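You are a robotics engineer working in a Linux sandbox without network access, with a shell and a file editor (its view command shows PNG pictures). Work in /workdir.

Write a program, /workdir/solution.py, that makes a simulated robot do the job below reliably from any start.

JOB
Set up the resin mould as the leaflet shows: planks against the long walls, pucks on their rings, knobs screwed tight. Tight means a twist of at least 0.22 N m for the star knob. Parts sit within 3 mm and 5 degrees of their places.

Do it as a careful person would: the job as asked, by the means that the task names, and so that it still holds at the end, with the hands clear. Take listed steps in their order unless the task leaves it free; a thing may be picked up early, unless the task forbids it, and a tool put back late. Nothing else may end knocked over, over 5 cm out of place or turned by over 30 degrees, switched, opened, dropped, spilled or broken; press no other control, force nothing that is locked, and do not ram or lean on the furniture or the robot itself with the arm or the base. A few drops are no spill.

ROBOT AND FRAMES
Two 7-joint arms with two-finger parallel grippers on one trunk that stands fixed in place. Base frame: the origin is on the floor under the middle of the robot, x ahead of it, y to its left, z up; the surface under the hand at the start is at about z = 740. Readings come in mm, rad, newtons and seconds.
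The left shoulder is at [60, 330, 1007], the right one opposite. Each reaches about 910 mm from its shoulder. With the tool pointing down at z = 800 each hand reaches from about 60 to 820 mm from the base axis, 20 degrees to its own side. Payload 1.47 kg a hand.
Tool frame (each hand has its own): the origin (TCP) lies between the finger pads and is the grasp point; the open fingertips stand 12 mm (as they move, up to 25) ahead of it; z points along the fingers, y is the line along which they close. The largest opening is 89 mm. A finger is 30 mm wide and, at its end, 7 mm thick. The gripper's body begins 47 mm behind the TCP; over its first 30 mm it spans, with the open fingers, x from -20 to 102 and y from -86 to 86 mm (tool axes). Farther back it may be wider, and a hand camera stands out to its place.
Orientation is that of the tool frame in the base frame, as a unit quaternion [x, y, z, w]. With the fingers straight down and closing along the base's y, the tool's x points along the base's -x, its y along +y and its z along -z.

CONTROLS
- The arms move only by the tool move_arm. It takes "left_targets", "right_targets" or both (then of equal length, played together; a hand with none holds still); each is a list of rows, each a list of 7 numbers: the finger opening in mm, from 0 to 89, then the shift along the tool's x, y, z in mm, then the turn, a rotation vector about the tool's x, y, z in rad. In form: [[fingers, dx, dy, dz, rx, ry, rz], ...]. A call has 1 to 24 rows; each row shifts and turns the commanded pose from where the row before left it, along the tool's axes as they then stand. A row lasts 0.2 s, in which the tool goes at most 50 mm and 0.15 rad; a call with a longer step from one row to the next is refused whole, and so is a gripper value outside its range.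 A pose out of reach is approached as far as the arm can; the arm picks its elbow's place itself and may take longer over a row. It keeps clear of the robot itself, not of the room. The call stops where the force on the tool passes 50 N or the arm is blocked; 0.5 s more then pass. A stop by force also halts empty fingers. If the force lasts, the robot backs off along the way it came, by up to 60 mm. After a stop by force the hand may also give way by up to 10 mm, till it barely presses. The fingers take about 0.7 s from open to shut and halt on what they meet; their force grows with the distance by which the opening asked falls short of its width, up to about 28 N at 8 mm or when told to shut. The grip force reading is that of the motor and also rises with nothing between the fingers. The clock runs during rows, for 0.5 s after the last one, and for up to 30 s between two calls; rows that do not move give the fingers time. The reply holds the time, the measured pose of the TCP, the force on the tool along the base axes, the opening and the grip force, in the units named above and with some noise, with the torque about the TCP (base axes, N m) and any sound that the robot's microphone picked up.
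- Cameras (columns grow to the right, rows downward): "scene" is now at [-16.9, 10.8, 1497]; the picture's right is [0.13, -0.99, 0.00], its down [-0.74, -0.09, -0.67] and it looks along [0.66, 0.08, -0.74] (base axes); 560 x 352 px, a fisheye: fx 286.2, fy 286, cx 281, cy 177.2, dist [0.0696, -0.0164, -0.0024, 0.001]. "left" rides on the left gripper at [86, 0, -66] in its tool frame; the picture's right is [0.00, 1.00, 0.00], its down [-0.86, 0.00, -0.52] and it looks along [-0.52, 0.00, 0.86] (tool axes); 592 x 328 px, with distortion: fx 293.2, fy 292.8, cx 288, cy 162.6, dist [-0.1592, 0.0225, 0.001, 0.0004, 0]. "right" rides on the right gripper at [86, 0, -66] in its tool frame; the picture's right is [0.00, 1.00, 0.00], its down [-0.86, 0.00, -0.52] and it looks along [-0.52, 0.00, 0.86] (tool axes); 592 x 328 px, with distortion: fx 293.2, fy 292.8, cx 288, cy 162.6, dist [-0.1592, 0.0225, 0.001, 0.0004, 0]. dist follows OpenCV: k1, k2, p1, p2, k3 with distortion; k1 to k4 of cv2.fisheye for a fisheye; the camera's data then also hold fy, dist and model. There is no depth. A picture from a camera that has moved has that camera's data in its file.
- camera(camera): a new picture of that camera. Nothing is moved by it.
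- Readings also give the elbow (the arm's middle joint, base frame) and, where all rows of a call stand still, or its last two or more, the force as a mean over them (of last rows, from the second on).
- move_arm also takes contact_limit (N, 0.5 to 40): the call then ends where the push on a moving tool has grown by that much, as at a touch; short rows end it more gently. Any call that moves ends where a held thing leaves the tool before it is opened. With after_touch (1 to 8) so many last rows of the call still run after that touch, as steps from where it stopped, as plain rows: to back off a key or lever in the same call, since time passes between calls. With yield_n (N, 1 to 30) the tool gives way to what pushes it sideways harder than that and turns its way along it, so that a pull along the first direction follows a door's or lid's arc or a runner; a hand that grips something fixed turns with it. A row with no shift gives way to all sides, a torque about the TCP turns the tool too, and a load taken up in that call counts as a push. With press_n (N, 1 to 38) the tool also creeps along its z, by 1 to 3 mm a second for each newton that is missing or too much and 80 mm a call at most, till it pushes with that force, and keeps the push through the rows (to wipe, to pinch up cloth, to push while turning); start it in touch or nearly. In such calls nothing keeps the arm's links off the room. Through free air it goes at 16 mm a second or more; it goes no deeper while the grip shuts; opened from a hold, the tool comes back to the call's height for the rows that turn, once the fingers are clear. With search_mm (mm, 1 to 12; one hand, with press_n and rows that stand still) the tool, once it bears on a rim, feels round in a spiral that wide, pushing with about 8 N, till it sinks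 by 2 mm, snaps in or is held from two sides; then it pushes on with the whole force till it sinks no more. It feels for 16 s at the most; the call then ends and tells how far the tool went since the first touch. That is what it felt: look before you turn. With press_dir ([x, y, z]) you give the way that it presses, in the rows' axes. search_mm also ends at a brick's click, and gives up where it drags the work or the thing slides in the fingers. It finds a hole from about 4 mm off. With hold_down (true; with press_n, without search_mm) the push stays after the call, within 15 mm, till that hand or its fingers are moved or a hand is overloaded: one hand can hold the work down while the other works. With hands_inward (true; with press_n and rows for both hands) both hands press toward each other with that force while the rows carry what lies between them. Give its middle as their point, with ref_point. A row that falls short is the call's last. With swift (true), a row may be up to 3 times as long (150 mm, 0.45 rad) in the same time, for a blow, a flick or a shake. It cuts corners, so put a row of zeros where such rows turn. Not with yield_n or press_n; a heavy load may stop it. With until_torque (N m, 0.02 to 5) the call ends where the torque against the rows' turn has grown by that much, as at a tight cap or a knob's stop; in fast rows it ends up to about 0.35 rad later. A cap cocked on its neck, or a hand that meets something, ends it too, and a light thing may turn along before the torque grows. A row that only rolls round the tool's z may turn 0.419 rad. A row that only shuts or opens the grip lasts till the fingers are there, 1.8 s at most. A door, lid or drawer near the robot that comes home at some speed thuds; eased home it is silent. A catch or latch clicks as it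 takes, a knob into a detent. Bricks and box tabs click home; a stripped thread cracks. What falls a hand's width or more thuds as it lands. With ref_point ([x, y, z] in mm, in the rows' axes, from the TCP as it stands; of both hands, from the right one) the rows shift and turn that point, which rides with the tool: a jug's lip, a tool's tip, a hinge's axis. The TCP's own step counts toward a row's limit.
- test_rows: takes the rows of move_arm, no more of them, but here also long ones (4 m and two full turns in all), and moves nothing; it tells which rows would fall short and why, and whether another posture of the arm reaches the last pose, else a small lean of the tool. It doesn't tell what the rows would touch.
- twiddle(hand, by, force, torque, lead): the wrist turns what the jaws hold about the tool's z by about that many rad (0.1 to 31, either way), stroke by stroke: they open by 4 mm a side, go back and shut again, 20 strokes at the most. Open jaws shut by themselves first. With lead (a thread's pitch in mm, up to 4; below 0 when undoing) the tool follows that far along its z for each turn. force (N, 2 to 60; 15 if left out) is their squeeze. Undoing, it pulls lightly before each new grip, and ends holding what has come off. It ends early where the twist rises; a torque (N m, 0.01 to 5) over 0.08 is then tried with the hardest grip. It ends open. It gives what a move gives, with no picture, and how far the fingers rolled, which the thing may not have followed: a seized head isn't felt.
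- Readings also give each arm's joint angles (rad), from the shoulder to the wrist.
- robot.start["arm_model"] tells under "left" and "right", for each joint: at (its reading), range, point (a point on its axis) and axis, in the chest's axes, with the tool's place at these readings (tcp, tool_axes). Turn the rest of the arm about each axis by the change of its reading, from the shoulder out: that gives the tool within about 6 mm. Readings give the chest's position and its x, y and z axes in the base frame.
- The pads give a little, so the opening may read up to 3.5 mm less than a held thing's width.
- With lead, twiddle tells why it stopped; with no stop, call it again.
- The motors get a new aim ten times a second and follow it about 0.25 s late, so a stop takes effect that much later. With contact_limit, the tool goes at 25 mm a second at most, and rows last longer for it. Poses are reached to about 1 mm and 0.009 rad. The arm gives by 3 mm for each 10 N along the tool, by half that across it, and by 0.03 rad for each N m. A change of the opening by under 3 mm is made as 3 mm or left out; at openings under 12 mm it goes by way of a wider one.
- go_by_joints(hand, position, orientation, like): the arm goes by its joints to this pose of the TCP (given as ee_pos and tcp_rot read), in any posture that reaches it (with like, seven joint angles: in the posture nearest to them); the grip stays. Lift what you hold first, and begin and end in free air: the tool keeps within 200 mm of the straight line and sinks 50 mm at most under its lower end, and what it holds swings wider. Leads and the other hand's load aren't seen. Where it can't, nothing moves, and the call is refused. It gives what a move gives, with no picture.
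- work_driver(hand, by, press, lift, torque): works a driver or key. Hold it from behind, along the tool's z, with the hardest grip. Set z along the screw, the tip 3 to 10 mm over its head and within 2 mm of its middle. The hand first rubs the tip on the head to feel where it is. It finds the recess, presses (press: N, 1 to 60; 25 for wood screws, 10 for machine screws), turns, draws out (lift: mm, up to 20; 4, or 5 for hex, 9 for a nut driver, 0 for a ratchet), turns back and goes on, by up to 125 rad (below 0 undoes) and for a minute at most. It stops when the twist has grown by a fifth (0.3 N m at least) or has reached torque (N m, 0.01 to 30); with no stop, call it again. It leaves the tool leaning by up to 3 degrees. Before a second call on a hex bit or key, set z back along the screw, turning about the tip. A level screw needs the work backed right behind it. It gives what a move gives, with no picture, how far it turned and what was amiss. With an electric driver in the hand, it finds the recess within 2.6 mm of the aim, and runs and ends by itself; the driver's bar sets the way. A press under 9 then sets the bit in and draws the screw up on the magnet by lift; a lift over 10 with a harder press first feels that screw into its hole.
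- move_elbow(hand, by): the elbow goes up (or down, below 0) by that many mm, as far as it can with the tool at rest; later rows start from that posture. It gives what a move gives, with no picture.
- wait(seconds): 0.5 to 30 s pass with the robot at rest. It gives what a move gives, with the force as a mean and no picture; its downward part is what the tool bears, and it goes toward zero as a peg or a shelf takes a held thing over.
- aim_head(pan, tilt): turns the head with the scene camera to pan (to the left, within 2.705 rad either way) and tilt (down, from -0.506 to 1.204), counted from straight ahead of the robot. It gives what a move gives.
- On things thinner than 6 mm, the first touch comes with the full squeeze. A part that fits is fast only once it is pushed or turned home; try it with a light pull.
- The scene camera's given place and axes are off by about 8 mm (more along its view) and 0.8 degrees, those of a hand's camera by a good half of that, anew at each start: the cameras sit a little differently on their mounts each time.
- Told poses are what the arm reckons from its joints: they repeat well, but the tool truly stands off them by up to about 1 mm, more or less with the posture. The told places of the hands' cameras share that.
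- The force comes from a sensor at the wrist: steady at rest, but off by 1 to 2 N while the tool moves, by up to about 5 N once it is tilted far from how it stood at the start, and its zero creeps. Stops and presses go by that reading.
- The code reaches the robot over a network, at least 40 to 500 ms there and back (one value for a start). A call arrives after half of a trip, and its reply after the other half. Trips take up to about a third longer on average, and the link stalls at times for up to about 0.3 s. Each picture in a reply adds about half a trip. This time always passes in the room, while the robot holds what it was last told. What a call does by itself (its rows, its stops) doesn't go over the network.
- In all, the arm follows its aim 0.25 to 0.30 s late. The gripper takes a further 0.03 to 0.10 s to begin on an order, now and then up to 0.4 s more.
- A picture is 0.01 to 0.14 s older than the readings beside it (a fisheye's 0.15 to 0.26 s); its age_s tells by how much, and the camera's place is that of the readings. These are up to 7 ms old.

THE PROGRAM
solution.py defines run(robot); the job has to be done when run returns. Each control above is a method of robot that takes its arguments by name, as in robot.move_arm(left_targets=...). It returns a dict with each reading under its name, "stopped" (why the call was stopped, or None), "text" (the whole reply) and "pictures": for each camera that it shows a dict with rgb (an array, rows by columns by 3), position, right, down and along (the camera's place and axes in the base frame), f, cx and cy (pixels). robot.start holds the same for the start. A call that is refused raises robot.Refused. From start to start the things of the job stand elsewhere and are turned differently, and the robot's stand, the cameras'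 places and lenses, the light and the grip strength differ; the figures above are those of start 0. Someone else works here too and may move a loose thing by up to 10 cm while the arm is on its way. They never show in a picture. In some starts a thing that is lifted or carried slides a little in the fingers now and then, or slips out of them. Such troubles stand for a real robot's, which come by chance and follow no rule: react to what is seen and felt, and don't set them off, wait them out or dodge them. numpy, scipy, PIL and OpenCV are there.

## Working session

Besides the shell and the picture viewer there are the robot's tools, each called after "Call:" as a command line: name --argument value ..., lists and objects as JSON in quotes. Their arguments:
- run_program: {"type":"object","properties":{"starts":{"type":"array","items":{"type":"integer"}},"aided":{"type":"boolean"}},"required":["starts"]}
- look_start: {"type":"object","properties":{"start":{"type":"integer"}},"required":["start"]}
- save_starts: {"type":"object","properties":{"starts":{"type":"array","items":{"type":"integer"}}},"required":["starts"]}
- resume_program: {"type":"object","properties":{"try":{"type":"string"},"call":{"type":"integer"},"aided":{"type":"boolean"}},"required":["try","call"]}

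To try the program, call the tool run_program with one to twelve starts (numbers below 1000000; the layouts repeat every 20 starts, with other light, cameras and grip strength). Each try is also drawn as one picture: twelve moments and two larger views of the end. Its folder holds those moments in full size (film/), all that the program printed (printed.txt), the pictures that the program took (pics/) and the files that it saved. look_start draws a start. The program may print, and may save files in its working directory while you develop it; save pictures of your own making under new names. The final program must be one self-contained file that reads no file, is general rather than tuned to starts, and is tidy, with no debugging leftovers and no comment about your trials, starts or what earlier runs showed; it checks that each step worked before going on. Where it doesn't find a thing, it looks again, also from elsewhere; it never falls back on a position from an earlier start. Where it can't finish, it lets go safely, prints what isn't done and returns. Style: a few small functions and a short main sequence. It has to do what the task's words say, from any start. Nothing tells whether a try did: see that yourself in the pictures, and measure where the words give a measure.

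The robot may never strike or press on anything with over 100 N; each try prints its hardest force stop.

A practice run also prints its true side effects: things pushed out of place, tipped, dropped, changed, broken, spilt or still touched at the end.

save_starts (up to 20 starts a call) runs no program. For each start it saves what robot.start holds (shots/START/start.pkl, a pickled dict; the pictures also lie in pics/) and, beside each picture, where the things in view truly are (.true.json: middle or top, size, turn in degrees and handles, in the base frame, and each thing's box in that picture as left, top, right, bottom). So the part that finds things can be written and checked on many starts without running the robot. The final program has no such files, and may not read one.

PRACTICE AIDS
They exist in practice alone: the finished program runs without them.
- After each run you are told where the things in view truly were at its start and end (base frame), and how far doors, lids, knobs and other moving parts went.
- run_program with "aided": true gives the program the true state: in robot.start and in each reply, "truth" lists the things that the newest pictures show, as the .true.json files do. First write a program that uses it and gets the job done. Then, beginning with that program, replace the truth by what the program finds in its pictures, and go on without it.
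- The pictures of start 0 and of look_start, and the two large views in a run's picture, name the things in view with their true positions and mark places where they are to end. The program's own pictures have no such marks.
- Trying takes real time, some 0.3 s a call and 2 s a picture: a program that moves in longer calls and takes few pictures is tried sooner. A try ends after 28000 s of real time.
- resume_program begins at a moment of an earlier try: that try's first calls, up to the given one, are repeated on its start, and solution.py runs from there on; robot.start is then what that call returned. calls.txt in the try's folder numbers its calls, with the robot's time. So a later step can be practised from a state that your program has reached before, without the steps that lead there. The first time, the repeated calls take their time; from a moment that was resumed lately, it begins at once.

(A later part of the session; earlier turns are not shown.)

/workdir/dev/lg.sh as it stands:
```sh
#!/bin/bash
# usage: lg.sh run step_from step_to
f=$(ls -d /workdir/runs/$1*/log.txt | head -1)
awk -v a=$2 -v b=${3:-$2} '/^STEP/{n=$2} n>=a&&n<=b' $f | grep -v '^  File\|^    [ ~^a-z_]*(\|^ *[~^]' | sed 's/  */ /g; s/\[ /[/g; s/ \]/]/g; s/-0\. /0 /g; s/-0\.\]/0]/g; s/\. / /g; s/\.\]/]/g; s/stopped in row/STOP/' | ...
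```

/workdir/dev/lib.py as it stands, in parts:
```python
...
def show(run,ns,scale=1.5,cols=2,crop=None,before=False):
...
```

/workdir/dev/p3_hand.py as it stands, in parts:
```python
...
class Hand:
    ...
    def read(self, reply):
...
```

```bash
cd /workdir; cat dev/p6_steps.py dev/p7_fit.py; cat dev/lib.py
```

```text
# ---------------------------------------------------------------- taking a part

HELD, SLID = np.array([0.8, 0.4, 0.3, 0.3, 0.2, 0.3]), np.array([1.5, 0.5, 3.5, 0.4, 2, 0.5])


def identify(bench, pictures, part, kind):
    """Finds a part again near its place, upright or fallen over."""
    others, boxes = [other for other in bench.loose if other is not part], bench.obstacles(but=part)
    fits = [refine(pictures, part, boxes)]
    if fits[0].score < 0.8:
        for posture in [kind] + FALLEN.get(kind, []):
            finder = Finder(pictures, part.area(60), others, boxes, part.pose[2, 3])
            fits += [refine(pictures, found, boxes) for found in finder.find(posture, 1)]
    best = max(fits, key=lambda fit: fit.score)
    log("identify", [(fit.kind.name, round(float(fit.score), 2)) for fit in fits])
    if best.score < 0.55:
        raise Trouble(f"the {kind.name} is not where it was seen")
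    part.kind, part.pose = best.kind, best.pose


def look_at(bench, hand, part, kind, above):
    """Measures a part and its neighbours from above it; a long part also from over one of its ends."""
    along = unit(above[:3, 0] * (1, 1, 0))
    ends = [frame(*shift * along) @ above for shift in (-130, 75) if part.kind.half[0] > 100]
    pictures = []
    for pose in sorted(ends, key=hand.slack)[-1:] + [above]:
        bench.travel(hand, pose)
        pictures.append(hand.look())
    for other in bench.loose:
        if other is not part and other.kind is not LEAFLET and gap(other.boxes(), part.boxes()) < 40:
            fit = refine(pictures, other, bench.obstacles(but=other))
            other.pose = fit.pose if fit.score > 0.6 else other.pose
    identify(bench, pictures, part, kind)


def choose_way(bench, part, goals):
    obstacles = bench.obstacles(but=part)
    places = resting_places(part.kind, bench.base, bench.table, obstacles)
    if part.kind not in STOCK:
        way = plan(bench.hands, part, [(0, raised(part.pose, 60))], obstacles)
    else:
        way = plan(bench.hands, part, goals, obstacles) or plan_with_rest(bench.hands, part, goals, obstacles, places)
    if not way:
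        raise Trouble(f"no way to take the {part.kind.name} to its place")
    return way


def approach(bench, part, kind, goals):
    """Closes in on a part, looking at it until the plan holds."""
    way = choose_way(bench, part, goals)
    for _ in range(4):
        hand, above = way.hand, hover(way.start, way.grasp)
        bench.park(bench.other(hand))
        hand.grip = way.opening
        look_at(bench, hand, part, kind, above)
        way = choose_way(bench, part, goals)
        if way.hand is hand and np.abs(numbers(inv(above) @ hover(way.start, way.grasp))).max() < 32:
            return way
    raise Trouble(f"the {kind.name} keeps changing its place")


def close_on(way):
    """Goes the last bit to a part with care and grasps it."""
    hand, kind = way.hand, way.part.kind
    if hand.move(way.start @ way.grasp, step=5, contact_limit=4):
        raise Trouble(f"the fingers met something on their way to the {kind.name}")
    hand.set_fingers(0)
    if not -5 < hand.opening - width(kind) < 2.5:
        raise Trouble(f"the fingers missed the {kind.name}")
    x, _, z, _, pitch, _ = numbers(inv(way.start @ way.grasp) @ hand.pose)
    way.grasp, hand.way = way.grasp @ frame(x, 0, z, pitch=pitch), way


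def pick_up(way):
    hand = way.hand
    hand.grip = way.opening
    hand.move(hover(way.start, way.grasp))
    hand.move(raised(way.start, way.part.kind.height + 8) @ way.grasp)
    close_on(way)
    if hand.move(hover(way.start, way.grasp), step=20):
        raise Trouble(f"the {way.part.kind.name} slipped out")


def measure_grasp(way):
    """Looks how a part sits in the fingers: as it was grasped, unless the picture shows that it has slid."""
    picture, part = way.hand.look(), way.part
    held = picture.hand @ inv(way.grasp)
    pose, share, _ = align([picture], Part(part.kind, held), HELD)
    slid_pose, slid_share, _ = align([picture], Part(part.kind, raised(held, -4)), SLID)
    if max(share, slid_share) < 0.5:
        raise Trouble(f"the {part.kind.name} is not in the fingers as it should be")
    part.pose = slid_pose if slid_share > share + 0.17 else pose
    way.grasp = inv(part.pose) @ picture.hand
    return picture


def carry(bench, way, pose):
    bench.travel(way.hand, pose, Part(way.part.kind, inv(way.grasp)).boxes())


def let_go(way):
    way.hand.way = None
    way.hand.set_fingers(way.hand.opening + 6.5)
    way.hand.move(hover(way.goal, way.grasp), step=20)


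def set_down(bench, way):
    carry(bench, way, hover(way.goal, way.grasp))
    way.hand.move(raised(way.goal, 20) @ way.grasp, step=20)
    way.hand.move(raised(way.goal, -4) @ way.grasp, step=2.5, contact_limit=2.5)
    way.part.pose = way.goal
    let_go(way)


def put_aside(bench, way):
    """Sets a held part down where it came from, or else on a free place on the table."""
    hand, kind, obstacles = way.hand, way.part.kind, bench.obstacles(but=way.part)
    home = [way.start] if way.start[2, 3] < TABLE + 20 and gap(Part(kind, raised(way.start, 1)).boxes(), obstacles) > 0 else []
    for place in chain(home, resting_places(kind, bench.base, bench.table, obstacles, False)):
        cost, way.goal = best_turn(hand, kind, place, way.grasp, width(kind) + 7, obstacles)
        if cost < np.inf:
            return set_down(bench, way)
    raise Trouble(f"no place is free for the {kind.name}")


def stand_up(bench, way, kind):
    """Hands a lying wall over to the other hand, which sets it down upright."""
    giver, taker = way.hand, bench.other(way.hand)
    upright = frame(z=6, roll=90 * giver.sign) @ frame(z=-21)
    x, _, _, _, pitch, _ = numbers(way.grasp)
    grasp = frame(x + 90, 0, 38)
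    middle = frame(440, 0, TABLE + 130, roll=-45 * giver.sign) @ frame(-x - 45, 0, -6)
    carry(bench, way, middle @ way.grasp)
    measure_grasp(way)
    second = Plan(0, taker, Part(kind, way.part.pose @ upright), grasp, 34, way.part.pose @ upright, None)
    taker.grip = second.opening
    bench.travel(taker, second.start @ frame(z=150) @ grasp)
    taker.move(second.start @ frame(z=40) @ grasp, step=20)
    close_on(second)
    giver.way = None
    giver.set_fingers(width(way.part.kind) + 12)
    giver.move(giver.pose @ frame(z=120), step=20)
    bench.park(giver)
    way.part.kind, second.part = kind, way.part
    put_aside(bench, second)


# ---------------------------------------------------------------- fitting a part

# For each kind: how high over its seat the close fit begins, the slant at which its end under the camera goes in
# first, how far short of its place and how deep that end goes in, and how far it then pushes on.
FITS = {LONG_WALL: (6, 2, 2.5, 5, 0.8), SHORT_WALL: (42, 4, 1.8, 7, 1.2), PALE_PLANK: (36, 2, 4, 6, 1.0),
        DARK_PLANK: (36, 2, 4, 6, 1.0), BOW_TIE: (10, 5, 0.8, 4, 0), BAR: (26, 2, 0, 5, 0), KNOB: (12, 0, 0, 5, 0),
        PUCK: (0, 0, 0, 0, 0)}


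def circling(middle, radius, count=16):
    """Poses that go round a pose in a widening circle and come back to it."""
    angles, radii = np.radians(np.arange(count) * 45), radius * np.linspace(0.5, 1, count)
    return [frame(r * np.cos(a), r * np.sin(a)) @ middle for r, a in zip(radii, angles)] + [middle]


def feel_in(hand, target, short):
    """Lowers a held part till it is little short of a pose, feeling round whenever it lands on a rim."""
    for radius in (1.3, 1.8, 2.5, None):
        stopped = hand.move(target, step=2.5, turn=0.6, contact_limit=2.5)
        height = hand.pose[2, 3] - target[2, 3]
        if not stopped or height < short:
            return True
        if radius:
            hand.follow(circling(frame(*target[:2, 3] - hand.pose[:2, 3], -1.2) @ hand.pose, radius))
    return False


def press_home(hand, target):
    """Presses a held part down to its seat, feeling round if it stays high."""
    down = (FLIP[:3, :3] @ hand.pose[:3, :3].T @ (0, 0, -1)).tolist()
    hand.move(raised(target, 8) if hand.pose[2, 3] > target[2, 3] + 10 else hand.pose, step=4, contact_limit=8)
    for radius in (0, 1.3, 2.0, 2.6):
        hand.follow(circling(hand.pose, radius, 16 if radius else 8), press_n=5, press_dir=down)
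        if hand.pose[2, 3] < target[2, 3] + 1:
            return
    if hand.pose[2, 3] > target[2, 3] + 4.5:
        raise Trouble("the part doesn't go home")


def fit_in(way):
    kind = way.part.kind
    entry, slant, short, dip, push = FITS[kind]
    lead = way.goal @ frame(yaw=0 if way.grasp[0, 0] > 0 else 180) @ frame(kind.half[0])

    def at(x, z, pitch):
        return lead @ frame(x, 0, z, pitch=pitch) @ inv(lead) @ way.goal @ way.grasp

    hand = way.hand
    hand.move(at(-short, entry + 5, slant), step=20)
    if not feel_in(hand, at(-short, entry - dip, slant), max(dip - 3, 2)):
        raise Trouble(f"the {kind.name} doesn't go in")
    if slant:
        hand.move(at(push, entry - dip, slant), step=1.5)
        feel_in(hand, at(push, entry - dip, 0), 1.2)
        hand.move(at(0, entry - dip, 0))
    if kind is not KNOB:
        press_home(hand, at(0, 0, 0))


def push_to_wall(bench, hand, start, goal):
    """Pushes a plank against its wall with the closed fingertips at the middle of its live edge."""
    heading = 0 if hand.pose[:2, 0] @ goal[:2, 0] > 0 else 180
    for tilt in TILTS:
        tips = frame(0, 33, 12.5 + 15 * np.sin(np.radians(tilt)), heading, -tilt) @ frame(z=tip_reach(0))
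        if min(hand.slack(goal @ tips), hand.slack(hover(goal, tips))) > 12:
            break
    begin = goal @ frame(0, apply(inv(goal), start[:3, 3])[1] + 2.5)
    hand.grip = 0.0
    hand.move(hover(begin, tips))
    hand.move(raised(begin, 14) @ tips, step=20)
    if not feel_in(hand, begin @ tips, 3):
        raise Trouble("the fingers don't get in beside the plank")
    hand.move(goal @ frame(0, -1.3) @ tips, step=2.5)
    hand.move(goal @ frame(0, 3) @ tips)
    hand.move(hover(goal @ frame(0, 3), tips), step=20)


def free_arc(hand, knob, grasp, obstacles):
    """Between which turns about a knob's axis the hand can hold it."""
    def free(yaw):
        at = knob @ frame(yaw=yaw) @ grasp
        return hand.slack(at) > 6 and abs(hand.twist(at)) < 140 and gap(at @ hand_boxes(46), obstacles) > 2

    ends = [next((yaw for yaw in range(0, 240, 5) if not free(side * yaw)), 240) - 5 for side in (-1, 1)]
    return -ends[0], ends[1]


def twist_on(hand, axis):
    """The torque with which a knob resists being turned clockwise."""
    return hand.torque[2] + np.cross((hand.pose[:3, 3] - axis) / 1000, hand.force)[2]


def screw(bench, way):
    hand, knob = way.hand, way.goal @ frame(yaw=numbers(inv(way.goal) @ way.hand.pose @ inv(way.grasp))[3])
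    hand.move(raised(knob, 2) @ way.grasp, step=2, contact_limit=3)
    log("touch", numbers(inv(knob) @ hand.pose @ inv(way.grasp)))
    hand.set_fingers(46)
    arcs = [(free_arc(hand, knob, grasp, bench.obstacles(but=way.part)), grasp) for _, grasp in grasps(KNOB)]
    (low, high), grasp = max(arcs, key=lambda arc: arc[0][1] - arc[0][0])
    stroke = min((high - low) // 60 * 60, 180)
    log("arcs", [a[0] for a in arcs], stroke)
    way.grasp, yaw, total = grasp, 0, 0

    def turn_to(end, step, sink=0.0, **options):
        start = numbers(inv(knob) @ hand.pose @ inv(grasp))[3]
        start = end + wrap(start - end - (yaw - end)) + (yaw - end)
        count = int(abs(end - start) / step) + 1
        return hand.follow([knob @ frame(0, 0, -sink * i / count, start + (end - start) * i / count) @ grasp
                            for i in range(1, count + 1)], **options)

    hand.move(knob @ grasp)
    first = (high - stroke) // 60 * 60
    low = max(low, min(high - stroke, -stroke // 2))
    for _ in range(60):
        if yaw - low >= 10:
            hand.set_fingers(0)
            stopped = turn_to(low, 5, sink=1.25 * (yaw - low) / 360, until_torque=0.1)
            now = yaw + wrap(numbers(inv(knob) @ hand.pose @ inv(grasp))[3] - (yaw + low) / 2) + (low - yaw) / 2
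            total, yaw = total + yaw - now, now
            log("turned", round(total), round(twist_on(hand, knob[:3, 3]), 3), stopped)
            if stopped:
                for _ in range(14):
                    if twist_on(hand, knob[:3, 3]) > 0.38 or yaw < low - 20:
                        break
                    turn_to(yaw - 2, 2)
                    yaw -= 2
                    hand.read(hand.robot.wait(seconds=0.5))
                    log("   step", round(yaw, 1), round(numbers(inv(knob) @ hand.pose @ inv(grasp))[3], 1), round(twist_on(hand, knob[:3, 3]), 3), hand.opening)
                if twist_on(hand, knob[:3, 3]) > 0.3:
                    way.goal = knob @ frame(yaw=yaw)
                    return
            hand.set_fingers(46)
        back = yaw + 60 * ((low + stroke + 3 - yaw) // 60)
        turn_to(back, 20, swift=True)
        yaw = back


def check(bench, hand, part, place):
    """Makes sure by a picture that a part sits in its place. A wall is seen from the side, to tell its height."""
    spread = np.array([2, 2, 0.5, 1, 0.3, 0.3])
    if part.kind in (LONG_WALL, SHORT_WALL):
        bench.travel(hand, frame(*-115 * unit(bench.base.pose[:2, :2] @ place[:2, 3]), 25) @ hand.pose)
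        spread = np.array([1, 0.25, 3, 0.1, 1.5, 0.3])
    picture = hand.look()
    part.pose = bench.base.pose @ place
    bench.track_base(picture)
    part.pose, share, _ = align([picture], Part(part.kind, bench.base.pose @ place), spread, bench.obstacles(but=part))
    error = numbers(inv(bench.base.pose @ place) @ part.pose)
    log("check", part.kind.name, error, round(share, 2))
    bench.loose.remove(part)
    bench.base.fitted.append(Part(part.kind, place))


# ---------------------------------------------------------------- the job

FINGER_ROOM = 17.0
STEPS = ([(LONG_WALL, frame(76, 0, 12, 90)), (LONG_WALL, frame(-76, 0, 12, -90)),
          (SHORT_WALL, frame(0, 126, 12)), (SHORT_WALL, frame(0, -126, 12)),
          (DARK_PLANK, frame(44, 0, 18, 90)), (PALE_PLANK, frame(-44, 0, 18, -90)), (BOW_TIE, frame(0, 0, 28))]
         + [(PUCK, frame(x, y, 38)) for x in (50, -50) for y in (68, -68)]
         + [(BAR, frame(0, y, 55)) for y in (68, -68)] + [(KNOB, frame(x, y, 69)) for x, y in STUDS])


def goals_for(kind, pose):
    """The poses in which a part may be let go, with costs: a plank leaves room for a finger, a long wall may lean."""
    if kind in (PALE_PLANK, DARK_PLANK):
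        return [(0, pose @ frame(0, FINGER_ROOM))]
    if kind is LONG_WALL:
        return [(0, pose)] + [(0.75 * lean, pose @ frame(z=3.8, roll=-lean) @ frame(z=-3)) for lean in (4, 8)]
    return [(0, pose @ frame(yaw=yaw)) for yaw in ((0, 20, 40) if kind is KNOB else (0,))]


def choose_part(bench, kind, goals):
    def effort(part):
        way = plan(bench.hands, part, goals, bench.obstacles(but=part))
        return (way.cost if way else 1000 + norm(part.pose[:2, 3])) + 2000 * (part.score < 0.55)

    bench.survey(bench.overview())
    parts = [part for part in bench.loose if part.is_a(kind)]
    if not parts:
        raise Trouble(f"no {kind.name} is in sight")
    return min(parts, key=effort)


def do_step(bench, kind, place):
    goals = goals_for(kind, bench.base.pose @ place)
    part = choose_part(bench, kind, goals)
    while True:
        way = approach(bench, part, kind, goals)
        pick_up(way)
        if part.kind is not kind:
            stand_up(bench, way, kind)
        elif not way.final:
            set_down(bench, way)
        else:
            break
    carry(bench, way, hover(way.goal, way.grasp))
    goal = inv(bench.base.pose) @ way.goal
    bench.track_base(measure_grasp(way))
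    way.goal = bench.base.pose @ goal
    fit_in(way)
    if kind is KNOB:
        screw(bench, way)
    let_go(way)
    if kind in (PALE_PLANK, DARK_PLANK):
        push_to_wall(bench, way.hand, way.goal, way.goal @ frame(0, -FINGER_ROOM))
    check(bench, way.hand, part, place)


def free_hands(bench):
    """Lifts both hands clear, and sets down what they still hold."""
    for hand in sorted(bench.hands, key=lambda hand: bool(hand.way)):
        way = hand.way if hand.opening > 5 else None
        if not way and hand.opening > hand.grip + 3:
            hand.set_fingers(min(hand.opening + 7, 89))
        hand.way = None
        hand.shift(z=max(0, TABLE + CARRY + 40 - hand.pose[2, 3]), step=20)
        if way:
            put_aside(bench, way)


def persist(bench, action, *arguments):
    """Tries a step till it works."""
    for tries_left in reversed(range(6)):
        try:
            return action(bench, *arguments)
        except Trouble as trouble:
            log("TROUBLE", trouble); print(len(bench.base.fitted) + 1, trouble)
            free_hands(bench)
            if not tries_left:
                raise


def run(robot):
    bench = Bench(robot)
    persist(bench, Bench.get_ready)
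    for kind, place in STEPS:
        persist(bench, do_step, kind, place)
    bench.overview()
import pickle,glob,time,sys
for f in sorted(glob.glob('/workdir/dev/p[0-9]_*.py')): exec(compile(open(f).read(),f,'exec'))
np.set_printoptions(suppress=True,precision=2,linewidth=200)
def draw(pic,parts,scale=2,boxes=(),col=(255,0,255)):
    im=cv2.resize(pic.data['rgb'],None,fx=scale,fy=scale,interpolation=cv2.INTER_CUBIC)
    for p in parts:
        P,_=visible_edges(pic,p,boxes)
        if len(P):
            for u in (pic.project(apply(p.pose,P))+.5)*scale-.5: im[int(round(u[1])),int(round(u[0]))]=col
    return im
def save(ims,cols=2,name='a'):
    ims=list(ims)
    h=max(i.shape[0] for i in ims); w=max(i.shape[1] for i in ims)
    ims=[np.pad(i,((0,h-i.shape[0]),(0,w-i.shape[1]),(0,0))) for i in ims]
    while len(ims)%cols: ims.append(ims[0]*0)
    cv2.imwrite(f'/workdir/tmp/{name}.png',np.vstack([np.hstack(ims[i:i+cols]) for i in range(0,len(ims),cols)])[...,::-1])
BYNAME={k.name:k for k in list(globals().values()) +list(HOLDS) if isinstance(k,Kind)}
def known_of(s):
    table,k=pickle.load(open(f'/workdir/tmp/known{s}.pkl','rb'))
    return table,[Part(BYNAME[n],p) for n,p in k]
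class FakeRobot:
    def __init__(s,n=0): s.start=pickle.load(open(f'/workdir/shots/{n}/start.pkl','rb'))
def load(run):
    P,F=pickle.load(open(glob.glob(f'/workdir/runs/{run}*/pics.pkl')[0],'rb'))
    return [Picture(*p) for p in P],F
def show(run,ns,scale=1.5,cols=2,crop=None,before=False):
    P,F=load(run); ims=[]
    for n in ns:
        im=cv2.resize(P[n].data['rgb'],None,fx=scale,fy=scale,interpolation=cv2.INTER_CUBIC)
        for f in F:
            if f[0]==n:
                for pose,col in ([(f[2],(0,255,255))] if before else [])+[(f[3],(255,0,255) if BYNAME[f[1]] is BASE else (255,255,0))]:
                    p=Part(BYNAME[f[1]],pose,fitted=[Part(BYNAME[a],b) for a,b in (f[7] if len(f)>7 else [])]); Q,_=visible_edges(P[n],p,f[5])
                    if len(Q):
                        for u in (P[n].project(apply(p.pose,Q))+.5)*scale-.5: cv2.circle(im,(int(round(u[0])),int(round(u[1]))),0 if scale<2 else 1,col,-1)
        if crop: im=im[:,int(crop[0]*scale):int(crop[1]*scale)]
        ims.append(im)
    save(ims,cols)
```

View /workdir/start0/pics/000_scene.png

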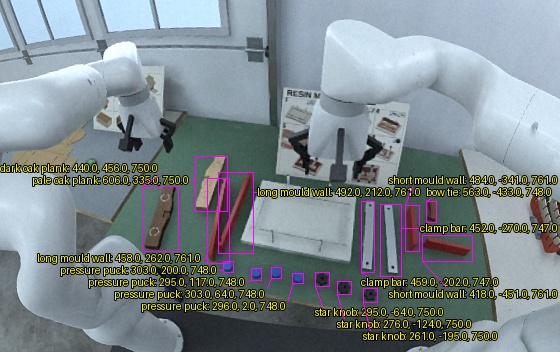

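Call:
resume_program --try "013_start0" --call 87 --aided true

```text
start 0: the program ran to its end; ended at 1036 s after 422 calls; force stops 0; side effects: none; picture: runs/017_start0/film.png
truly, at the start (base frame, mm): long mould wall middle [492.0, 212.0, 761.0], turned -6.0 degrees; short mould wall middle [484.0, -341.0, 761.0], turned -5.0 degrees; clamp bar middle [459.0, -202.0, 747.0], turned -6.0 degrees; long mould wall middle [458.0, 262.0, 761.0], turned 6.0 degrees; short mould wall middle [418.0, -451.0, 761.0], turned -101.0 degrees; clamp bar middle [452.0, -270.0, 747.0], turned -2.0 degrees; pale oak plank middle [606.0, 335.0, 750.0], turned 0.0 degrees; dark oak plank middle [440.0, 456.0, 750.0], turned -174.0 degrees; bow tie middle [563.0, -433.0, 748.0], turned 77.0 degrees; pressure puck middle [303.0, 200.0, 748.0], turned -90.0 degrees; pressure puck middle [295.0, 117.0, 748.0], turned 100.0 degrees; pressure puck middle [303.0, 64.0, 748.0], turned -99.0 degrees; pressure puck middle [296.0, 2.0, 748.0], turned -95.0 degrees; star knob middle [295.0, -64.0, 750.0], turned -96.0 degrees; star knob middle [276.0, -124.0, 750.0], turned -176.0 degrees; star knob middle [261.0, -195.0, 750.0], turned -56.0 degrees
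truly, at the end (base frame, mm): long mould wall middle [567.0, -2.0, 773.0], turned 84.0 degrees; short mould wall middle [504.0, 132.0, 773.0], turned -6.0 degrees; clamp bar middle [459.0, -202.0, 747.0], turned -6.0 degrees; long mould wall middle [415.0, 14.0, 773.0], turned -96.0 degrees; short mould wall middle [478.0, -119.0, 773.0], turned -6.0 degrees; clamp bar middle [452.0, -270.0, 747.0], turned -2.0 degrees; pale oak plank middle [448.0, 12.0, 768.0], turned -96.0 degrees; dark oak plank middle [535.0, 2.0, 768.0], turned 84.0 degrees; bow tie middle [491.0, 7.0, 778.0], turned 84.0 degrees; pressure puck middle [305.0, 202.0, 748.0], turned -84.0 degrees; pressure puck middle [534.0, -65.0, 786.0], turned 28.0 degrees; pressure puck middle [549.0, 69.0, 786.0], turned -159.0 degrees; pressure puck middle [449.0, 79.0, 786.0], turned -33.0 degrees; star knob middle [295.0, -64.0, 750.0], turned -96.0 degrees; star knob middle [276.0, -124.0, 750.0], turned -176.0 degrees; star knob middle [261.0, -195.0, 750.0], turned -56.0 degrees
10 the puck slipped out
11 the base is not where it was
11 the base is not where it was
11 the base is not where it was
11 the base is not where it was
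11 the base is not where it was
11 the base is not where it was
EXC Trouble('the base is not where it was')
calls 494 time 1036.3
```

```bash
cd /workdir; dev/lg.sh 017 2 2 | head -90; grep "^check\|^STEP\|TROUBLE\|SOUND" runs/017_start0/log.txt
```

```text
STEP 2 long wall [-76 0] call 73 base [491 6.8 -5.8]
 74 l 18 [-202.2 495.3 260 40.8 0 0] err [0.5 0.3 -1.4 0 0 -0.4] F [0.1 -0.1 0.1] T [1 1 1] w 18.0 
 way left cost 1.8 grasp [0 0 48.9 180 0 0] goal [-76 0 12 -90 0 0] slack 35 50 True
 77 l 9 [-6.9 231.5 145.9 11.8 0 0] err [-1.1 1.4 -1 0 0.3 0.2] F [-0.2 -0.2 -0.2] T [2 -3 1] w 24.1 
 80 l 2 [-80.3 216.2 145.9 11.8 0 0] err [1.1 -1.2 -0.4 0.1 -0.2 0.2] F [-0.2 -0.1 -0.1] T [0 -3 1] w 24.1 
 align 2 puck [0 3.1 0 -2.8 0 0] 0.87 
 align 2 long wall [-5.2 14 0 0.8 0 0] 0.41 
 align 2 long wall [7.2 -1.9 0 0.8 0 0] 0.44 
 align 2 long wall [-4.6 2.3 0 -0.4 0 0] 0.44 
 align 2 long wall [6.8 9.7 0 -0.4 0 0] 0.41 
 align 2 lying long wall [-0.2 0.6 0 -0.5 0 0] 0.99 
identify [('long wall', 0.36), ('long wall', 0.36), ('lying long wall', 0.99)]
 way left cost 2.4 grasp [-30 0 25.7 0 0 0] goal [-54.1 234.7 60 12.6 0 0] slack 26 49 True
 83 l 1 [-83.4 228.1 122.7 12.6 0 0] err [-0.3 -0.3 0.9 -0.2 -0.1 -0.3] F [0.2 -0.1 0.2] T [1 2 1] w 52.8 
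 84 l 2 [-83.4 228.1 45.2 12.6 0 0] err [-0.3 1.4 -0.5 -0.1 0.2 0.4] F [0 0 -0.1] T [-1 0 1] w 52.8 
 85 l 4 [-83.4 228.1 25.7 12.6 0 0] err [1 0 -0.1 0.3 -0.2 -0.2] F [-0.1 0.1 0] T [-2 -2 1] w 52.8 
 86 l 1 [-82.3 228.1 25.6 12.8 -0.2 -0.2] err [-0.2 0.1 0.2 0 0 0] F [0 -0.2 0] T [3 -12 0] w 42.0 
 87 l 5 [-82.6 228.3 122.8 12.6 -0.2 0] err [-0.7 -0.5 0.4 0.3 0.1 -0.2] F [0.1 -0.1 -1.7] T [1 5 1] w 42.0 
 88 l 11 [-96.3 -2.5 144 6 -0.2 -45] err [-1.2 -0.2 -2 -0.4 0.2 0.3] F [2.1 1.3 1.9] T [27 29 -24] w 42.0 
 align 3 lying long wall [0 -0.1 0.2 0 0 0] 0.88 
 align 3 lying long wall [0 -0.6 -4.7 0.1 0.6 0.1] 0.49 
 91 r 11 [5.7 -125.9 245.7 5.5 0 45.4] err [0.6 0.2 -0.1 0.2 -0.1 -0.1] F [-0.4 -2 1.3] T [7 -6 -5] w 33.6 
 92 r 6 [-1.8 -48 168.5 5.5 0 45.4] err [-0.4 0.3 -0.7 -0.1 0 0] F [-0.5 -2.4 1.7] T [7 -6 -4] w 33.6 
 93 r 8 [-4.6 -19.6 140.4 5.5 0 45.4] err [-0.1 -1 0.5 -0.1 0 0] F [-0.4 -1.9 1.2] T [4 -5 -4] w 33.6 
 94 r 1 [-4.7 -20.7 140.9 5.4 0 45.4] err [0 0.1 -0.1 0 -0.1 0] F [-0.5 -2.5 1.6] T [14 -14 5] w 11.9 
 95 l 1 [-96.7 -2.5 142.3 5.6 0 -44.7] err [0 0.1 0.1 -0.1 0 -0.1] F [2.4 1.3 3.4] T [25 26 -26] w 53.6 
 96 l 6 [-104.7 81.7 227.6 5.4 0 -44.8] err [-1.1 0 0.4 0.1 0 0] F [2.4 1.2 3.3] T [25 26 -27] w 53.6 
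 97 l 11 [-202.2 495.3 260 40.8 0 0] err [0.4 -1.3 0.3 0.2 0.1 0] F [0.1 0 -0.1] T [-1 1 0] w 53.6 
 98 r 13 [-140 120.7 135.9 90 -0.2 0] err [0.3 0.1 -0.8 0.1 0 0.3] F [0.2 -0.1 0.4] T [9 0 0] w 11.9 
 99 r 4 [-140 120.7 58.9 90 -0.2 0] err [-0.3 -0.6 0.9 0.1 -0.2 -0.1] F [-0.2 -0.1 0.2] T [8 -6 0] w 11.9 
 100 r 10 [-140 120.7 34.9 90 -0.2 0] err [0.4 1 3.8 0 0.2 -0.2] F [-0.1 -0.2 -0.2] T [12 -5 0] w 11.9 STOP 10 (right 
 101 r 1 [-139.6 121.7 38.7 90 0 -0.2] err [0 -0.9 0.2 0 -0.1 0.1] F [0.1 -0.1 0] T [1 0 0] w 18.3 
 102 r 5 [-140 120.7 135.9 90 -0.2 0] err [-0.2 -0.1 -0.3 0 0.1 -0.1] F [0.1 0 -0.2] T [-1 0 0] w 18.3 
 way left cost 4.9 grasp [41.7 0 51.1 0 -10 0] goal [-76 0 12 -90 0 0] slack 49 36 True
 103 r 17 [-96.9 -539.4 260 -29.2 0 0] err [-2 0.3 1.6 -0.2 0 0] F [0.1 0.3 0] T [-3 0 1] w 18.3 
 104 l 9 [-140 176.7 148.1 90 -10 0] err [-1 1 -0.8 -0.1 0 -0.2] F [-0.1 -0.1 -0.9] T [0 -3 0] w 23.5 
 107 l 2 [-140 101.7 148.1 90 -10 0] err [-0.2 -0.2 0.2 -0.2 -0.1 0.3] F [0.3 -0.1 -0.9] T [2 3 1] w 23.5 
 align 5 puck [0 0 0 0 0 0] 0.0 
 align 5 puck [-0.8 -0.1 0 -1.9 0 0] 1.0 
 align 5 star knob [-2.1 -5.6 0 7.6 0 0] 0.8 
 align 5 long wall [1.3 -0.7 0 0.2 0 0] 0.96 
 align 5 long wall [-1.1 12.6 0 0.1 0 0] 0.55 
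identify [('long wall', 0.98)]
 way left cost 4.9 grasp [41.7 0 51.1 0 -10 0] goal [-76 0 12 -90 0 0] slack 49 36 True
 110 l 1 [-139.4 103 148.1 90.2 -10 0] err [-0.1 -1.1 0.3 0.2 -0.1 -0.2] F [-0.2 -0.1 -0.9] T [1 -2 0] w 23.5 
 111 l 2 [-139.4 103 100.4 90.2 -10 0] err [0.1 0.4 -0.8 0.2 -0.1 -0.2] F [-0.1 0 -0.7] T [-1 -2 1] w 23.5 
 112 l 10 [-139.4 103 51.1 90.2 -10 0] err [-0.1 -0.6 0.3 -0.4 0.4 0.3] F [-0.1 0.1 -0.8] T [-2 -2 1] w 23.5 
 113 l 1 [-139.5 102.4 51.4 89.8 -9.6 0.3] err [-0.1 0 0.1 0.1 0.1 -0.1] F [-0.2 -0.1 -0.9] T [-1 -1 1] w 11.9 
 114 l 5 [-139.4 102.4 148.5 90.2 -9.6 0] err [0 -0.4 0.4 0.1 -0.4 0.1] F [0.1 -0.3 -2.1] T [9 1 1] w 11.9 
 116 l 25 [-76 -41.1 148.5 -90 -9.6 0] err [0.2 -0.3 -0.2 0.1 -0.1 0.1] F [0.1 0.2 -0.3] T [-7 2 -1] w 11.9 
 align 6 long wall [-0.1 -0.1 0 0.1 0 0.1] 0.87 
 align 6 long wall [0.3 -0.1 3 0.1 -0.7 0.1] 0.88 
 align 6 base [-0.2 0.4 0 -0.1 0 0] 0.92 
 119 l 4 [-75.9 -40.7 78 -90.1 -7.6 -0.1] err [-0.6 -0.1 -0.3 -0.3 0 0.1] F [0.2 0.1 -0.2] T [-5 4 -1] w 11.9 
 120 l 4 [-75.9 -40.7 68 -90.1 -7.6 -0.1] err [-0.4 0.5 0.4 -0.1 0.1 0] F [0.2 0.1 -0.7] T [-6 4 -1] w 11.9 
 121 l 3 [-75.9 -44 68 -90.1 -7.6 -0.1] err [0 0.5 -0.3 0.2 0 -0.1] F [-0.5 1 -0.6] T [-3 7 -9] w 11.9 
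 122 l 4 [-75.9 -42.1 64.5 -90.1 -9.6 -0.1] err [0.6 -1.1 2.2 0 1.4 -0.2] F [-0.1 0.9 -0.7] T [-1 3 -3] w 11.9 STOP 3 (left ha 
 123 l 17 [-75.9 -42.1 65.5 -90 -8.1 -0.2] err [0.3 -0.6 -0.3 -0.1 -0.6 0] F [0.2 1.2 -0.5] T [-5 5 -2] w 11.9 
 124 l 2 [-75.9 -42.1 64.5 -90.1 -9.6 -0.1] err [0.3 -0.2 0.3 0 0.4 -0.1] F [0.3 1.1 -0.9] T [-2 3 -2] w 11.9 
 125 l 1 [-75.9 -41.3 64.5 -90.1 -9.6 -0.1] err [-0.4 -0.2 0.5 0.2 -0.2 0.1] F [1 -0.2 -0.3] T [-5 -4 -19] w 11.9 
 126 l 1 [-76.2 -41.5 65 -89.9 -9.7 0] err [0 0.3 -0.3 0 0 0] F [1.2 -0.1 -0.4] T [-6 -1 -21] w 11.9 
 127 l 9 [-76.3 -41.2 64.7 -89.9 -9.7 0] err [0.3 -0.2 -1.4 0.1 0.2 0] F [-0.3 0.8 3.6] T [6 2 -15] w 11.9 
 128 l 1 [-76 -41.4 63.3 -89.8 -9.6 0] err [0 0 0 0 0 0] F [0.1 0.2 0.7] T [0 2 -3] w 18.3 
 129 l 5 [-75.9 -41.3 148.5 -90.1 -9.6 -0.1] err [-1 1.2 -0.8 0.3 0 0] F [0.5 0.2 0.7] T [-1 6 -2] w 18.3 
 130 l 3 [38.1 -40.1 172.7 -89.8 -9.6 0] err [0.5 -0.5 -0.2 -0.2 0 -0.1] F [0.2 0.1 0.9] T [1 1 -2] w 18.3 
 align 7 base [0.2 -0.4 0 0.1 0 0] 1.0 
 align 7 long wall [-0.3 -0.1 0.8 0 0 0.1] 0.93 
check long wall [-0.3 -0.1 0.8 0 0 0.1] 0.93
STEP 2 long wall [-76.   0.] call 73 base [491.    6.8  -5.8]
check long wall [-0.3 -0.1  0.8  0.   0.   0.1] 0.93
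STEP 3 short wall [  0. 126.] call 132 base [491.1   6.8  -5.8]
check short wall [ 0.  -0.   1.9  0.   1.   0. ] 0.79
STEP 4 short wall [   0. -126.] call 158 base [491.3   6.6  -6. ]
check short wall [-0.6  0.1  0.8 -0.   0.4 -0. ] 0.91
STEP 5 dark plank [44.  0.] call 184 base [490.9   6.5  -6. ]
check dark plank [-1.  -0.5  0.2 -0.2 -0.1  0. ] 0.75
STEP 6 pale plank [-44.   0.] call 218 base [490.7   7.2  -5.8]
check pale plank [ 1.1 -0.6 -0.2 -0.1 -0.   0. ] 0.77
STEP 7 bow tie [0. 0.] call 252 base [490.7   7.3  -5.9]
check bow tie [-0.8  0.3  0.2 -0.2  0.1  0. ] 0.81
STEP 8 puck [50. 68.] call 283 base [491.1   6.4  -6. ]
check puck [ 1.6  0.9  0.2 -0.   0.1 -0. ] 0.87
STEP 9 puck [ 50. -68.] call 305 base [490.9   6.5  -6. ]
check puck [ 0.7  1.1  0.2 -0.   0.1 -0. ] 0.85
STEP 10 puck [-50.  68.] call 328 base [490.8   6.7  -6. ]
TROUBLE the puck slipped out
STEP 10 puck [-50.  68.] call 341 base [490.8   6.7  -6. ]
check puck [ 1.1 -0.4  0.1 -0.   0.  -0. ] 0.61
STEP 11 puck [-50. -68.] call 367 base [491.4   7.   -5.8]
TROUBLE the base is not where it was
STEP 11 puck [-50. -68.] call 388 base [491.4   7.   -5.8]
TROUBLE the base is not where it was
STEP 11 puck [-50. -68.] call 409 base [491.4   7.   -5.8]
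TROUBLE the base is not where it was
STEP 11 puck [-50. -68.] call 430 base [491.4   7.   -5.8]
TROUBLE the base is not where it was
STEP 11 puck [-50. -68.] call 451 base [491.4   7.   -5.8]
TROUBLE the base is not where it was
STEP 11 puck [-50. -68.] call 472 base [491.4   7.   -5.8]
TROUBLE the base is not where it was
```

View /workdir/runs/017_start0/film.png

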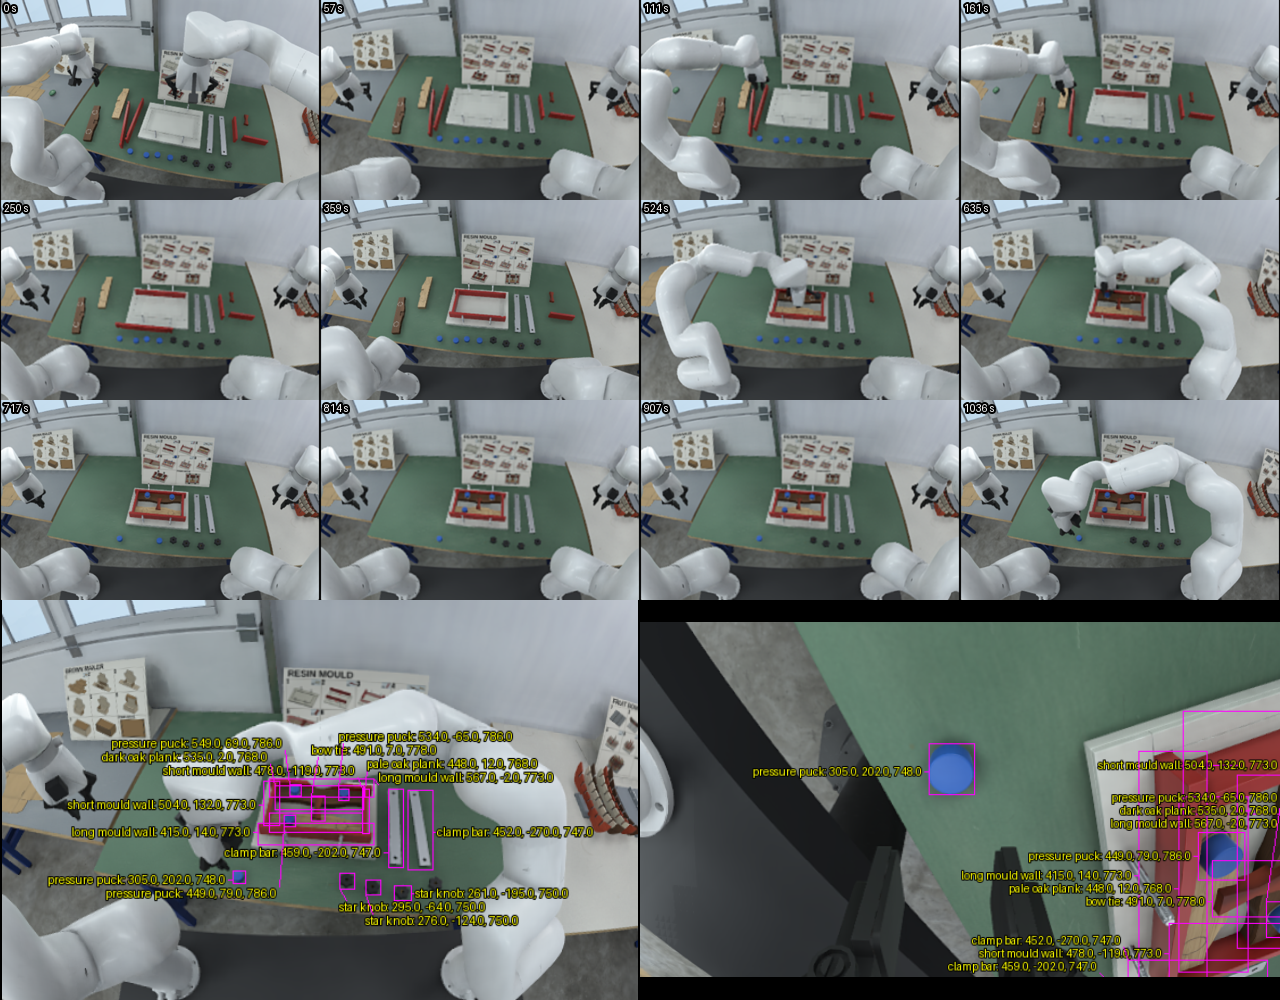

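```bash
cd /workdir; dev/lg.sh 017 10 11 | head -64; grep "align.*base" runs/017_start0/log.txt | tail -30
```

```text
STEP 10 puck [-50 68] call 328 base [490.8 6.7 -6]
 329 r 13 [-94.7 -539.6 260 -29 0 0] err [0 -0.8 0.1 -0.2 0.3 0.3] F [0.2 0.3 0.3] T [-5 3 1] w 34.5 
 way left cost 4.6 grasp [0 0 27.3 0 0 0] goal [-50 68 38 0 0 0] slack 29 50 True
 332 l 14 [-194.3 -25.2 124.3 -54 0 0] err [0.4 1.3 0 0 -0.1 -0.4] F [0.1 -0.1 -0.1] T [-1 2 -1] w 40.0 
 align 39 star knob [0.7 0.7 0 -5.9 0 0] 0.88 
 align 39 puck [1 0.5 0 -9.3 0 0] 1.0 
identify [('puck', 0.98)]
 way left cost 4.6 grasp [0 0 27.3 0 0 0] goal [-50 68 38 0 0 0] slack 29 50 True
 335 l 1 [-193.4 -24.7 124.3 -48.3 0 0] err [-1 -1.3 0 -0.1 -0.2 0.2] F [0.1 -0.2 0] T [1 2 0] w 40.0 
 336 l 2 [-193.4 -24.7 52.3 -48.3 0 0] err [0 0.2 0.1 0.2 0.4 0.2] F [0.2 -0.1 0.4] T [0 3 0] w 40.0 
 337 l 6 [-193.4 -24.7 27.3 -48.3 0 0] err [0.4 0.5 -0.2 -0.1 0 0] F [0.3 -0.2 -0.1] T [1 6 0] w 40.0 
 338 l 1 [-193 -24.2 27.1 -48.4 0 0] err [0.1 -0.2 0.3 0 0 0] F [0.2 -0.4 0.3] T [2 3 0] w 28.1 
 339 l 5 [-193.3 -24.8 124.4 -48.3 0 0] err [-0.1 0.2 0 -0.1 -0.1 0.1] F [0.4 -0.1 0.1] T [-1 6 0] w 0.0 STOP 5 (left ha 
TROUBLE the puck slipped out
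 340 r 1 [-94.7 -540.4 260.1 -29.1 0.3 0.3] err [0.5 0.5 0 0.1 0.1 0] F [0.2 0 0.3] T [-1 2 0] w 34.5 
 341 l 1 [-193.3 -24.5 137 -48.4 -0.1 0.1] err [0.4 -0.5 0.2 0 0 0] F [0.6 -0.2 -0.1] T [-1 9 1] w 0.0 
STEP 10 puck [-50 68] call 341 base [490.8 6.7 -6]
 342 l 14 [-203.9 494.6 260 41 0 0] err [-0.5 0.7 -0.2 0.2 0.2 -0.2] F [0.1 -0.5 0] T [6 3 0] w 0.0 
 way right cost 4.7 grasp [0 0 27.3 0 0 0] goal [-50 68 38 0 0 0] slack 30 67 True
 345 r 14 [-194.6 -22.2 124.3 66 0 0] err [0.8 -1.4 -0.7 -0.2 -0.1 -0.1] F [0.3 -0.2 0.3] T [4 2 1] w 40.3 
 align 41 star knob [0.7 -0.1 0 -4.7 0 0] 0.76 
 align 41 puck [0 -1.5 0 -8.7 0 0] 0.86 
identify [('puck', 0.91)]
 way left cost 4.7 grasp [0 0 27.3 0 0 0] goal [-50 68 38 0 0 0] slack 29 50 True
 348 r 14 [-94.7 -539.6 260 -29 0 0] err [1.3 2.7 0.8 0.3 -0.1 -0.1] F [0.5 -0.2 0] T [3 5 1] w 40.3 
 349 l 14 [-194.4 -23.7 124.3 -47.7 0 0] err [-0.5 1.4 -1.6 -0.1 0.1 -0.2] F [0.3 -0.3 0] T [1 5 0] w 40.0 
 align 42 star knob [-0.2 1 0 -0.8 0 0] 0.85 
 align 42 puck [-0.2 0.1 0 -8.4 0 0] 1.0 
identify [('puck', 0.98)]
 way left cost 4.7 grasp [0 0 27.3 0 0 0] goal [-50 68 38 0 0 0] slack 29 50 True
 352 l 2 [-194.6 -23.6 124.3 -56 0 0] err [-0.3 -0.4 -0.6 0 0 0] F [0.3 -0.2 -0.1] T [0 6 -1] w 40.0 
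 353 l 2 [-194.6 -23.6 52.3 -56 0 0] err [0.5 -0.3 1 0.1 0.4 0.2] F [0.3 -0.3 -0.2] T [1 6 0] w 40.0 
 354 l 6 [-194.6 -23.6 27.3 -56 0 0] err [-0.5 0.6 -0.2 0 0 0] F [0.2 -0.2 0.1] T [1 4 0] w 40.0 
 355 l 1 [-195.1 -23 27.1 -56.1 0 0] err [0.2 0.1 0.1 0 0 0] F [0.3 -0.3 0.2] T [1 7 0] w 28.1 
 356 l 5 [-195 -23 124.2 -56 0 0] err [-0.3 -0.6 0.3 0 0 0] F [0.1 -0.2 -0.1] T [0 2 -1] w 28.1 
 357 l 8 [-50.8 68 124.2 0 0 0] err [0.2 0.3 -0.3 0 -0.3 0] F [-0.1 -0.1 0] T [-1 2 0] w 28.1 
 align 43 puck [0 -0.1 0 0 0 0] 0.81 
 align 43 puck [0 -0.1 4 0 0.3 -0.1] 0.79 
 align 43 base [0.7 0.2 0 0.2 0 0] 0.56 
 360 l 3 [-50.8 68.1 70.2 0 0 0] err [-0.3 -0.3 0.8 -0.2 0.1 -0.1] F [0.5 -0.3 0] T [1 10 -1] w 28.1 
 361 l 3 [-50.8 68.1 65.2 0 0 0] err [-0.3 -0.1 0 0.2 0.1 -0.1] F [0.2 -0.2 -0.3] T [1 4 -1] w 28.1 
 362 l 1 [-51 68 65.2 0.2 0.1 -0.1] err [0.1 0.1 0.2 0 0 0] F [0.2 -0.2 -0.1] T [1 3 -2] w 28.1 
 363 l 9 [-51 68.1 65.4 0.2 0.1 -0.1] err [1 -0.5 -0.3 0 -0.1 -0.1] F [-0.2 -0.2 5.6] T [-2 10 -1] w 28.1 
 364 l 1 [-50 67.6 65.1 0.2 0 -0.2] err [-0.2 0 0 0 0.1 0.1] F [0.1 -0.2 -0.1] T [0 4 -1] w 34.5 
 365 l 3 [-50.8 68.1 124.2 0 0 0] err [-0.8 1.6 -3.1 0 0 0.1] F [0.3 0.5 -0.3] T [-6 5 0] w 34.5 
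 align 44 base [-0.2 0.1 0 0.1 0 0] 0.56 
 align 44 puck [1.1 -0.4 0.1 0 0 0] 0.61 
check puck [1.1 -0.4 0.1 0 0 0] 0.61
STEP 11 puck [-50 -68] call 367 base [491.4 7 -5.8]
 368 l 12 [-202.3 495.2 260 40.8 0 0] err [0.2 0.4 0.5 0.1 0.1 -0.1] F [0.2 -0.4 0] T [4 5 0] w 34.5 
 way right cost 5.3 grasp [0 0 27.3 0 0 0] goal [-50 -68 38 0 0 0] slack 62 50 True
 371 r 19 [-205.9 173.2 124.3 65.8 0 0] err [0.8 -0.9 0.3 -0.1 0.1 0.1] F [0 -0.4 0.2] T [5 -2 0] w 40.3 
 align 46 puck [-0.8 0.4 0 -8.1 0 0] 0.97 
identify [('puck', 0.96)]
 way right cost 5.3 grasp [0 0 27.3 0 0 0] goal [-50 -68 38 0 0 0] slack 62 50 True
 374 r 1 [-206.7 173.5 124.3 72.7 0 0] err [0.5 -0.2 -0.8 0 0.1 0.1] F [0.2 -0.2 0.2] T [3 2 0] w 40.3 
 375 r 2 [-206.7 173.5 52.3 72.7 0 0] err [-0.3 0.6 1 -0.1 -0.1 0.1] F [0.1 0.4 0.8] T [-3 -1 0] w 40.3 
 376 r 6 [-206.7 173.5 27.3 72.7 0 0] err [0 -0.2 0 -0.2 -0.1 -0.1] F [0.4 -0.3 0.3] T [3 5 1] w 40.3 
 377 r 1 [-206.8 173.3 27.3 72.5 -0.1 -0.1] err [0.2 -0.1 0.2 0 0 0] F [0.3 -0.1 0.2] T [0 4 1] w 28.1 
 378 r 5 [-206.8 173.3 124.5 72.7 -0.1 0] err [-0.1 0.6 -1.4 0.4 -0.1 -0.1] F [0.4 -0.1 -0.1] T [0 5 0] w 28.1 
 379 r 10 [-50.3 -68 124.5 0 -0.1 0] err [-0.1 -0.4 0.4 -0.2 0 0] F [-0.4 -0.2 0.4] T [2 -7 2] w 28.1 
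 align 47 puck [-0.7 -0.2 0.1 0 0 0] 0.72 
 align 47 puck [-0.5 -0.2 4.1 0 -0.6 0] 0.79 
 align 47 base [0.1 -0.4 0 -0.2 0 0] 0.51 
   align 6 base [-0.2  0.4  0.  -0.1  0.   0. ] 0.92 
   align 7 base [ 0.2 -0.4  0.   0.1  0.   0. ] 1.0 
   align 10 base [-0.2 -0.3 -0.  -0.2  0.   0. ] 0.96 
   align 11 base [ 0.5  0.2  0.  -0.   0.   0. ] 0.95 
   align 14 base [-0.  -0.2  0.  -0.   0.   0. ] 0.85 
   align 15 base [-0.4  0.1  0.   0.1  0.   0. ] 0.84 
   align 19 base [ 0.   1.3  0.   0.1 -0.   0. ] 0.87 
   align 20 base [-0.3 -0.6 -0.  -0.  -0.  -0. ] 0.74 
   align 24 base [ 0.1 -0.4  0.  -0.3  0.   0. ] 0.65 
   align 25 base [-0.2  0.5  0.   0.2 -0.   0. ] 0.69 
   align 28 base [-0.3 -1.   0.  -0.1 -0.  -0. ] 0.64 
   align 29 base [ 0.9  0.1  0.  -0.1  0.   0. ] 0.67 
   align 32 base [-0.2 -0.   0.  -0.   0.  -0. ] 0.78 
   align 33 base [ 0.   0.1  0.   0.   0.  -0. ] 0.7 
   align 36 base [ 0.1 -0.   0.   0.   0.   0. ] 0.66 
   align 37 base [-0.2  0.2  0.  -0.   0.   0. ] 0.71 
   align 43 base [ 0.7  0.2  0.   0.2  0.  -0. ] 0.56 
   align 44 base [-0.2  0.1  0.   0.1  0.  -0. ] 0.56 
   align 47 base [ 0.1 -0.4  0.  -0.2  0.   0. ] 0.51 
   align 50 base [ 0.  -0.6  0.  -0.2  0.   0. ] 0.52 
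   align 53 base [ 0.2 -0.4  0.  -0.2  0.   0. ] 0.51 
   align 56 base [ 0.1 -0.6  0.  -0.2  0.   0. ] 0.51 
   align 59 base [ 0.1 -0.4  0.  -0.2  0.   0. ] 0.54 
   align 62 base [ 0.2 -0.4  0.  -0.2  0.   0. ] 0.52 
```

```bash
cd /workdir; python3 -c "
exec(open('dev/lib.py').read()); show('017',[47,44],2,1)"
```

```text
(no output)
```

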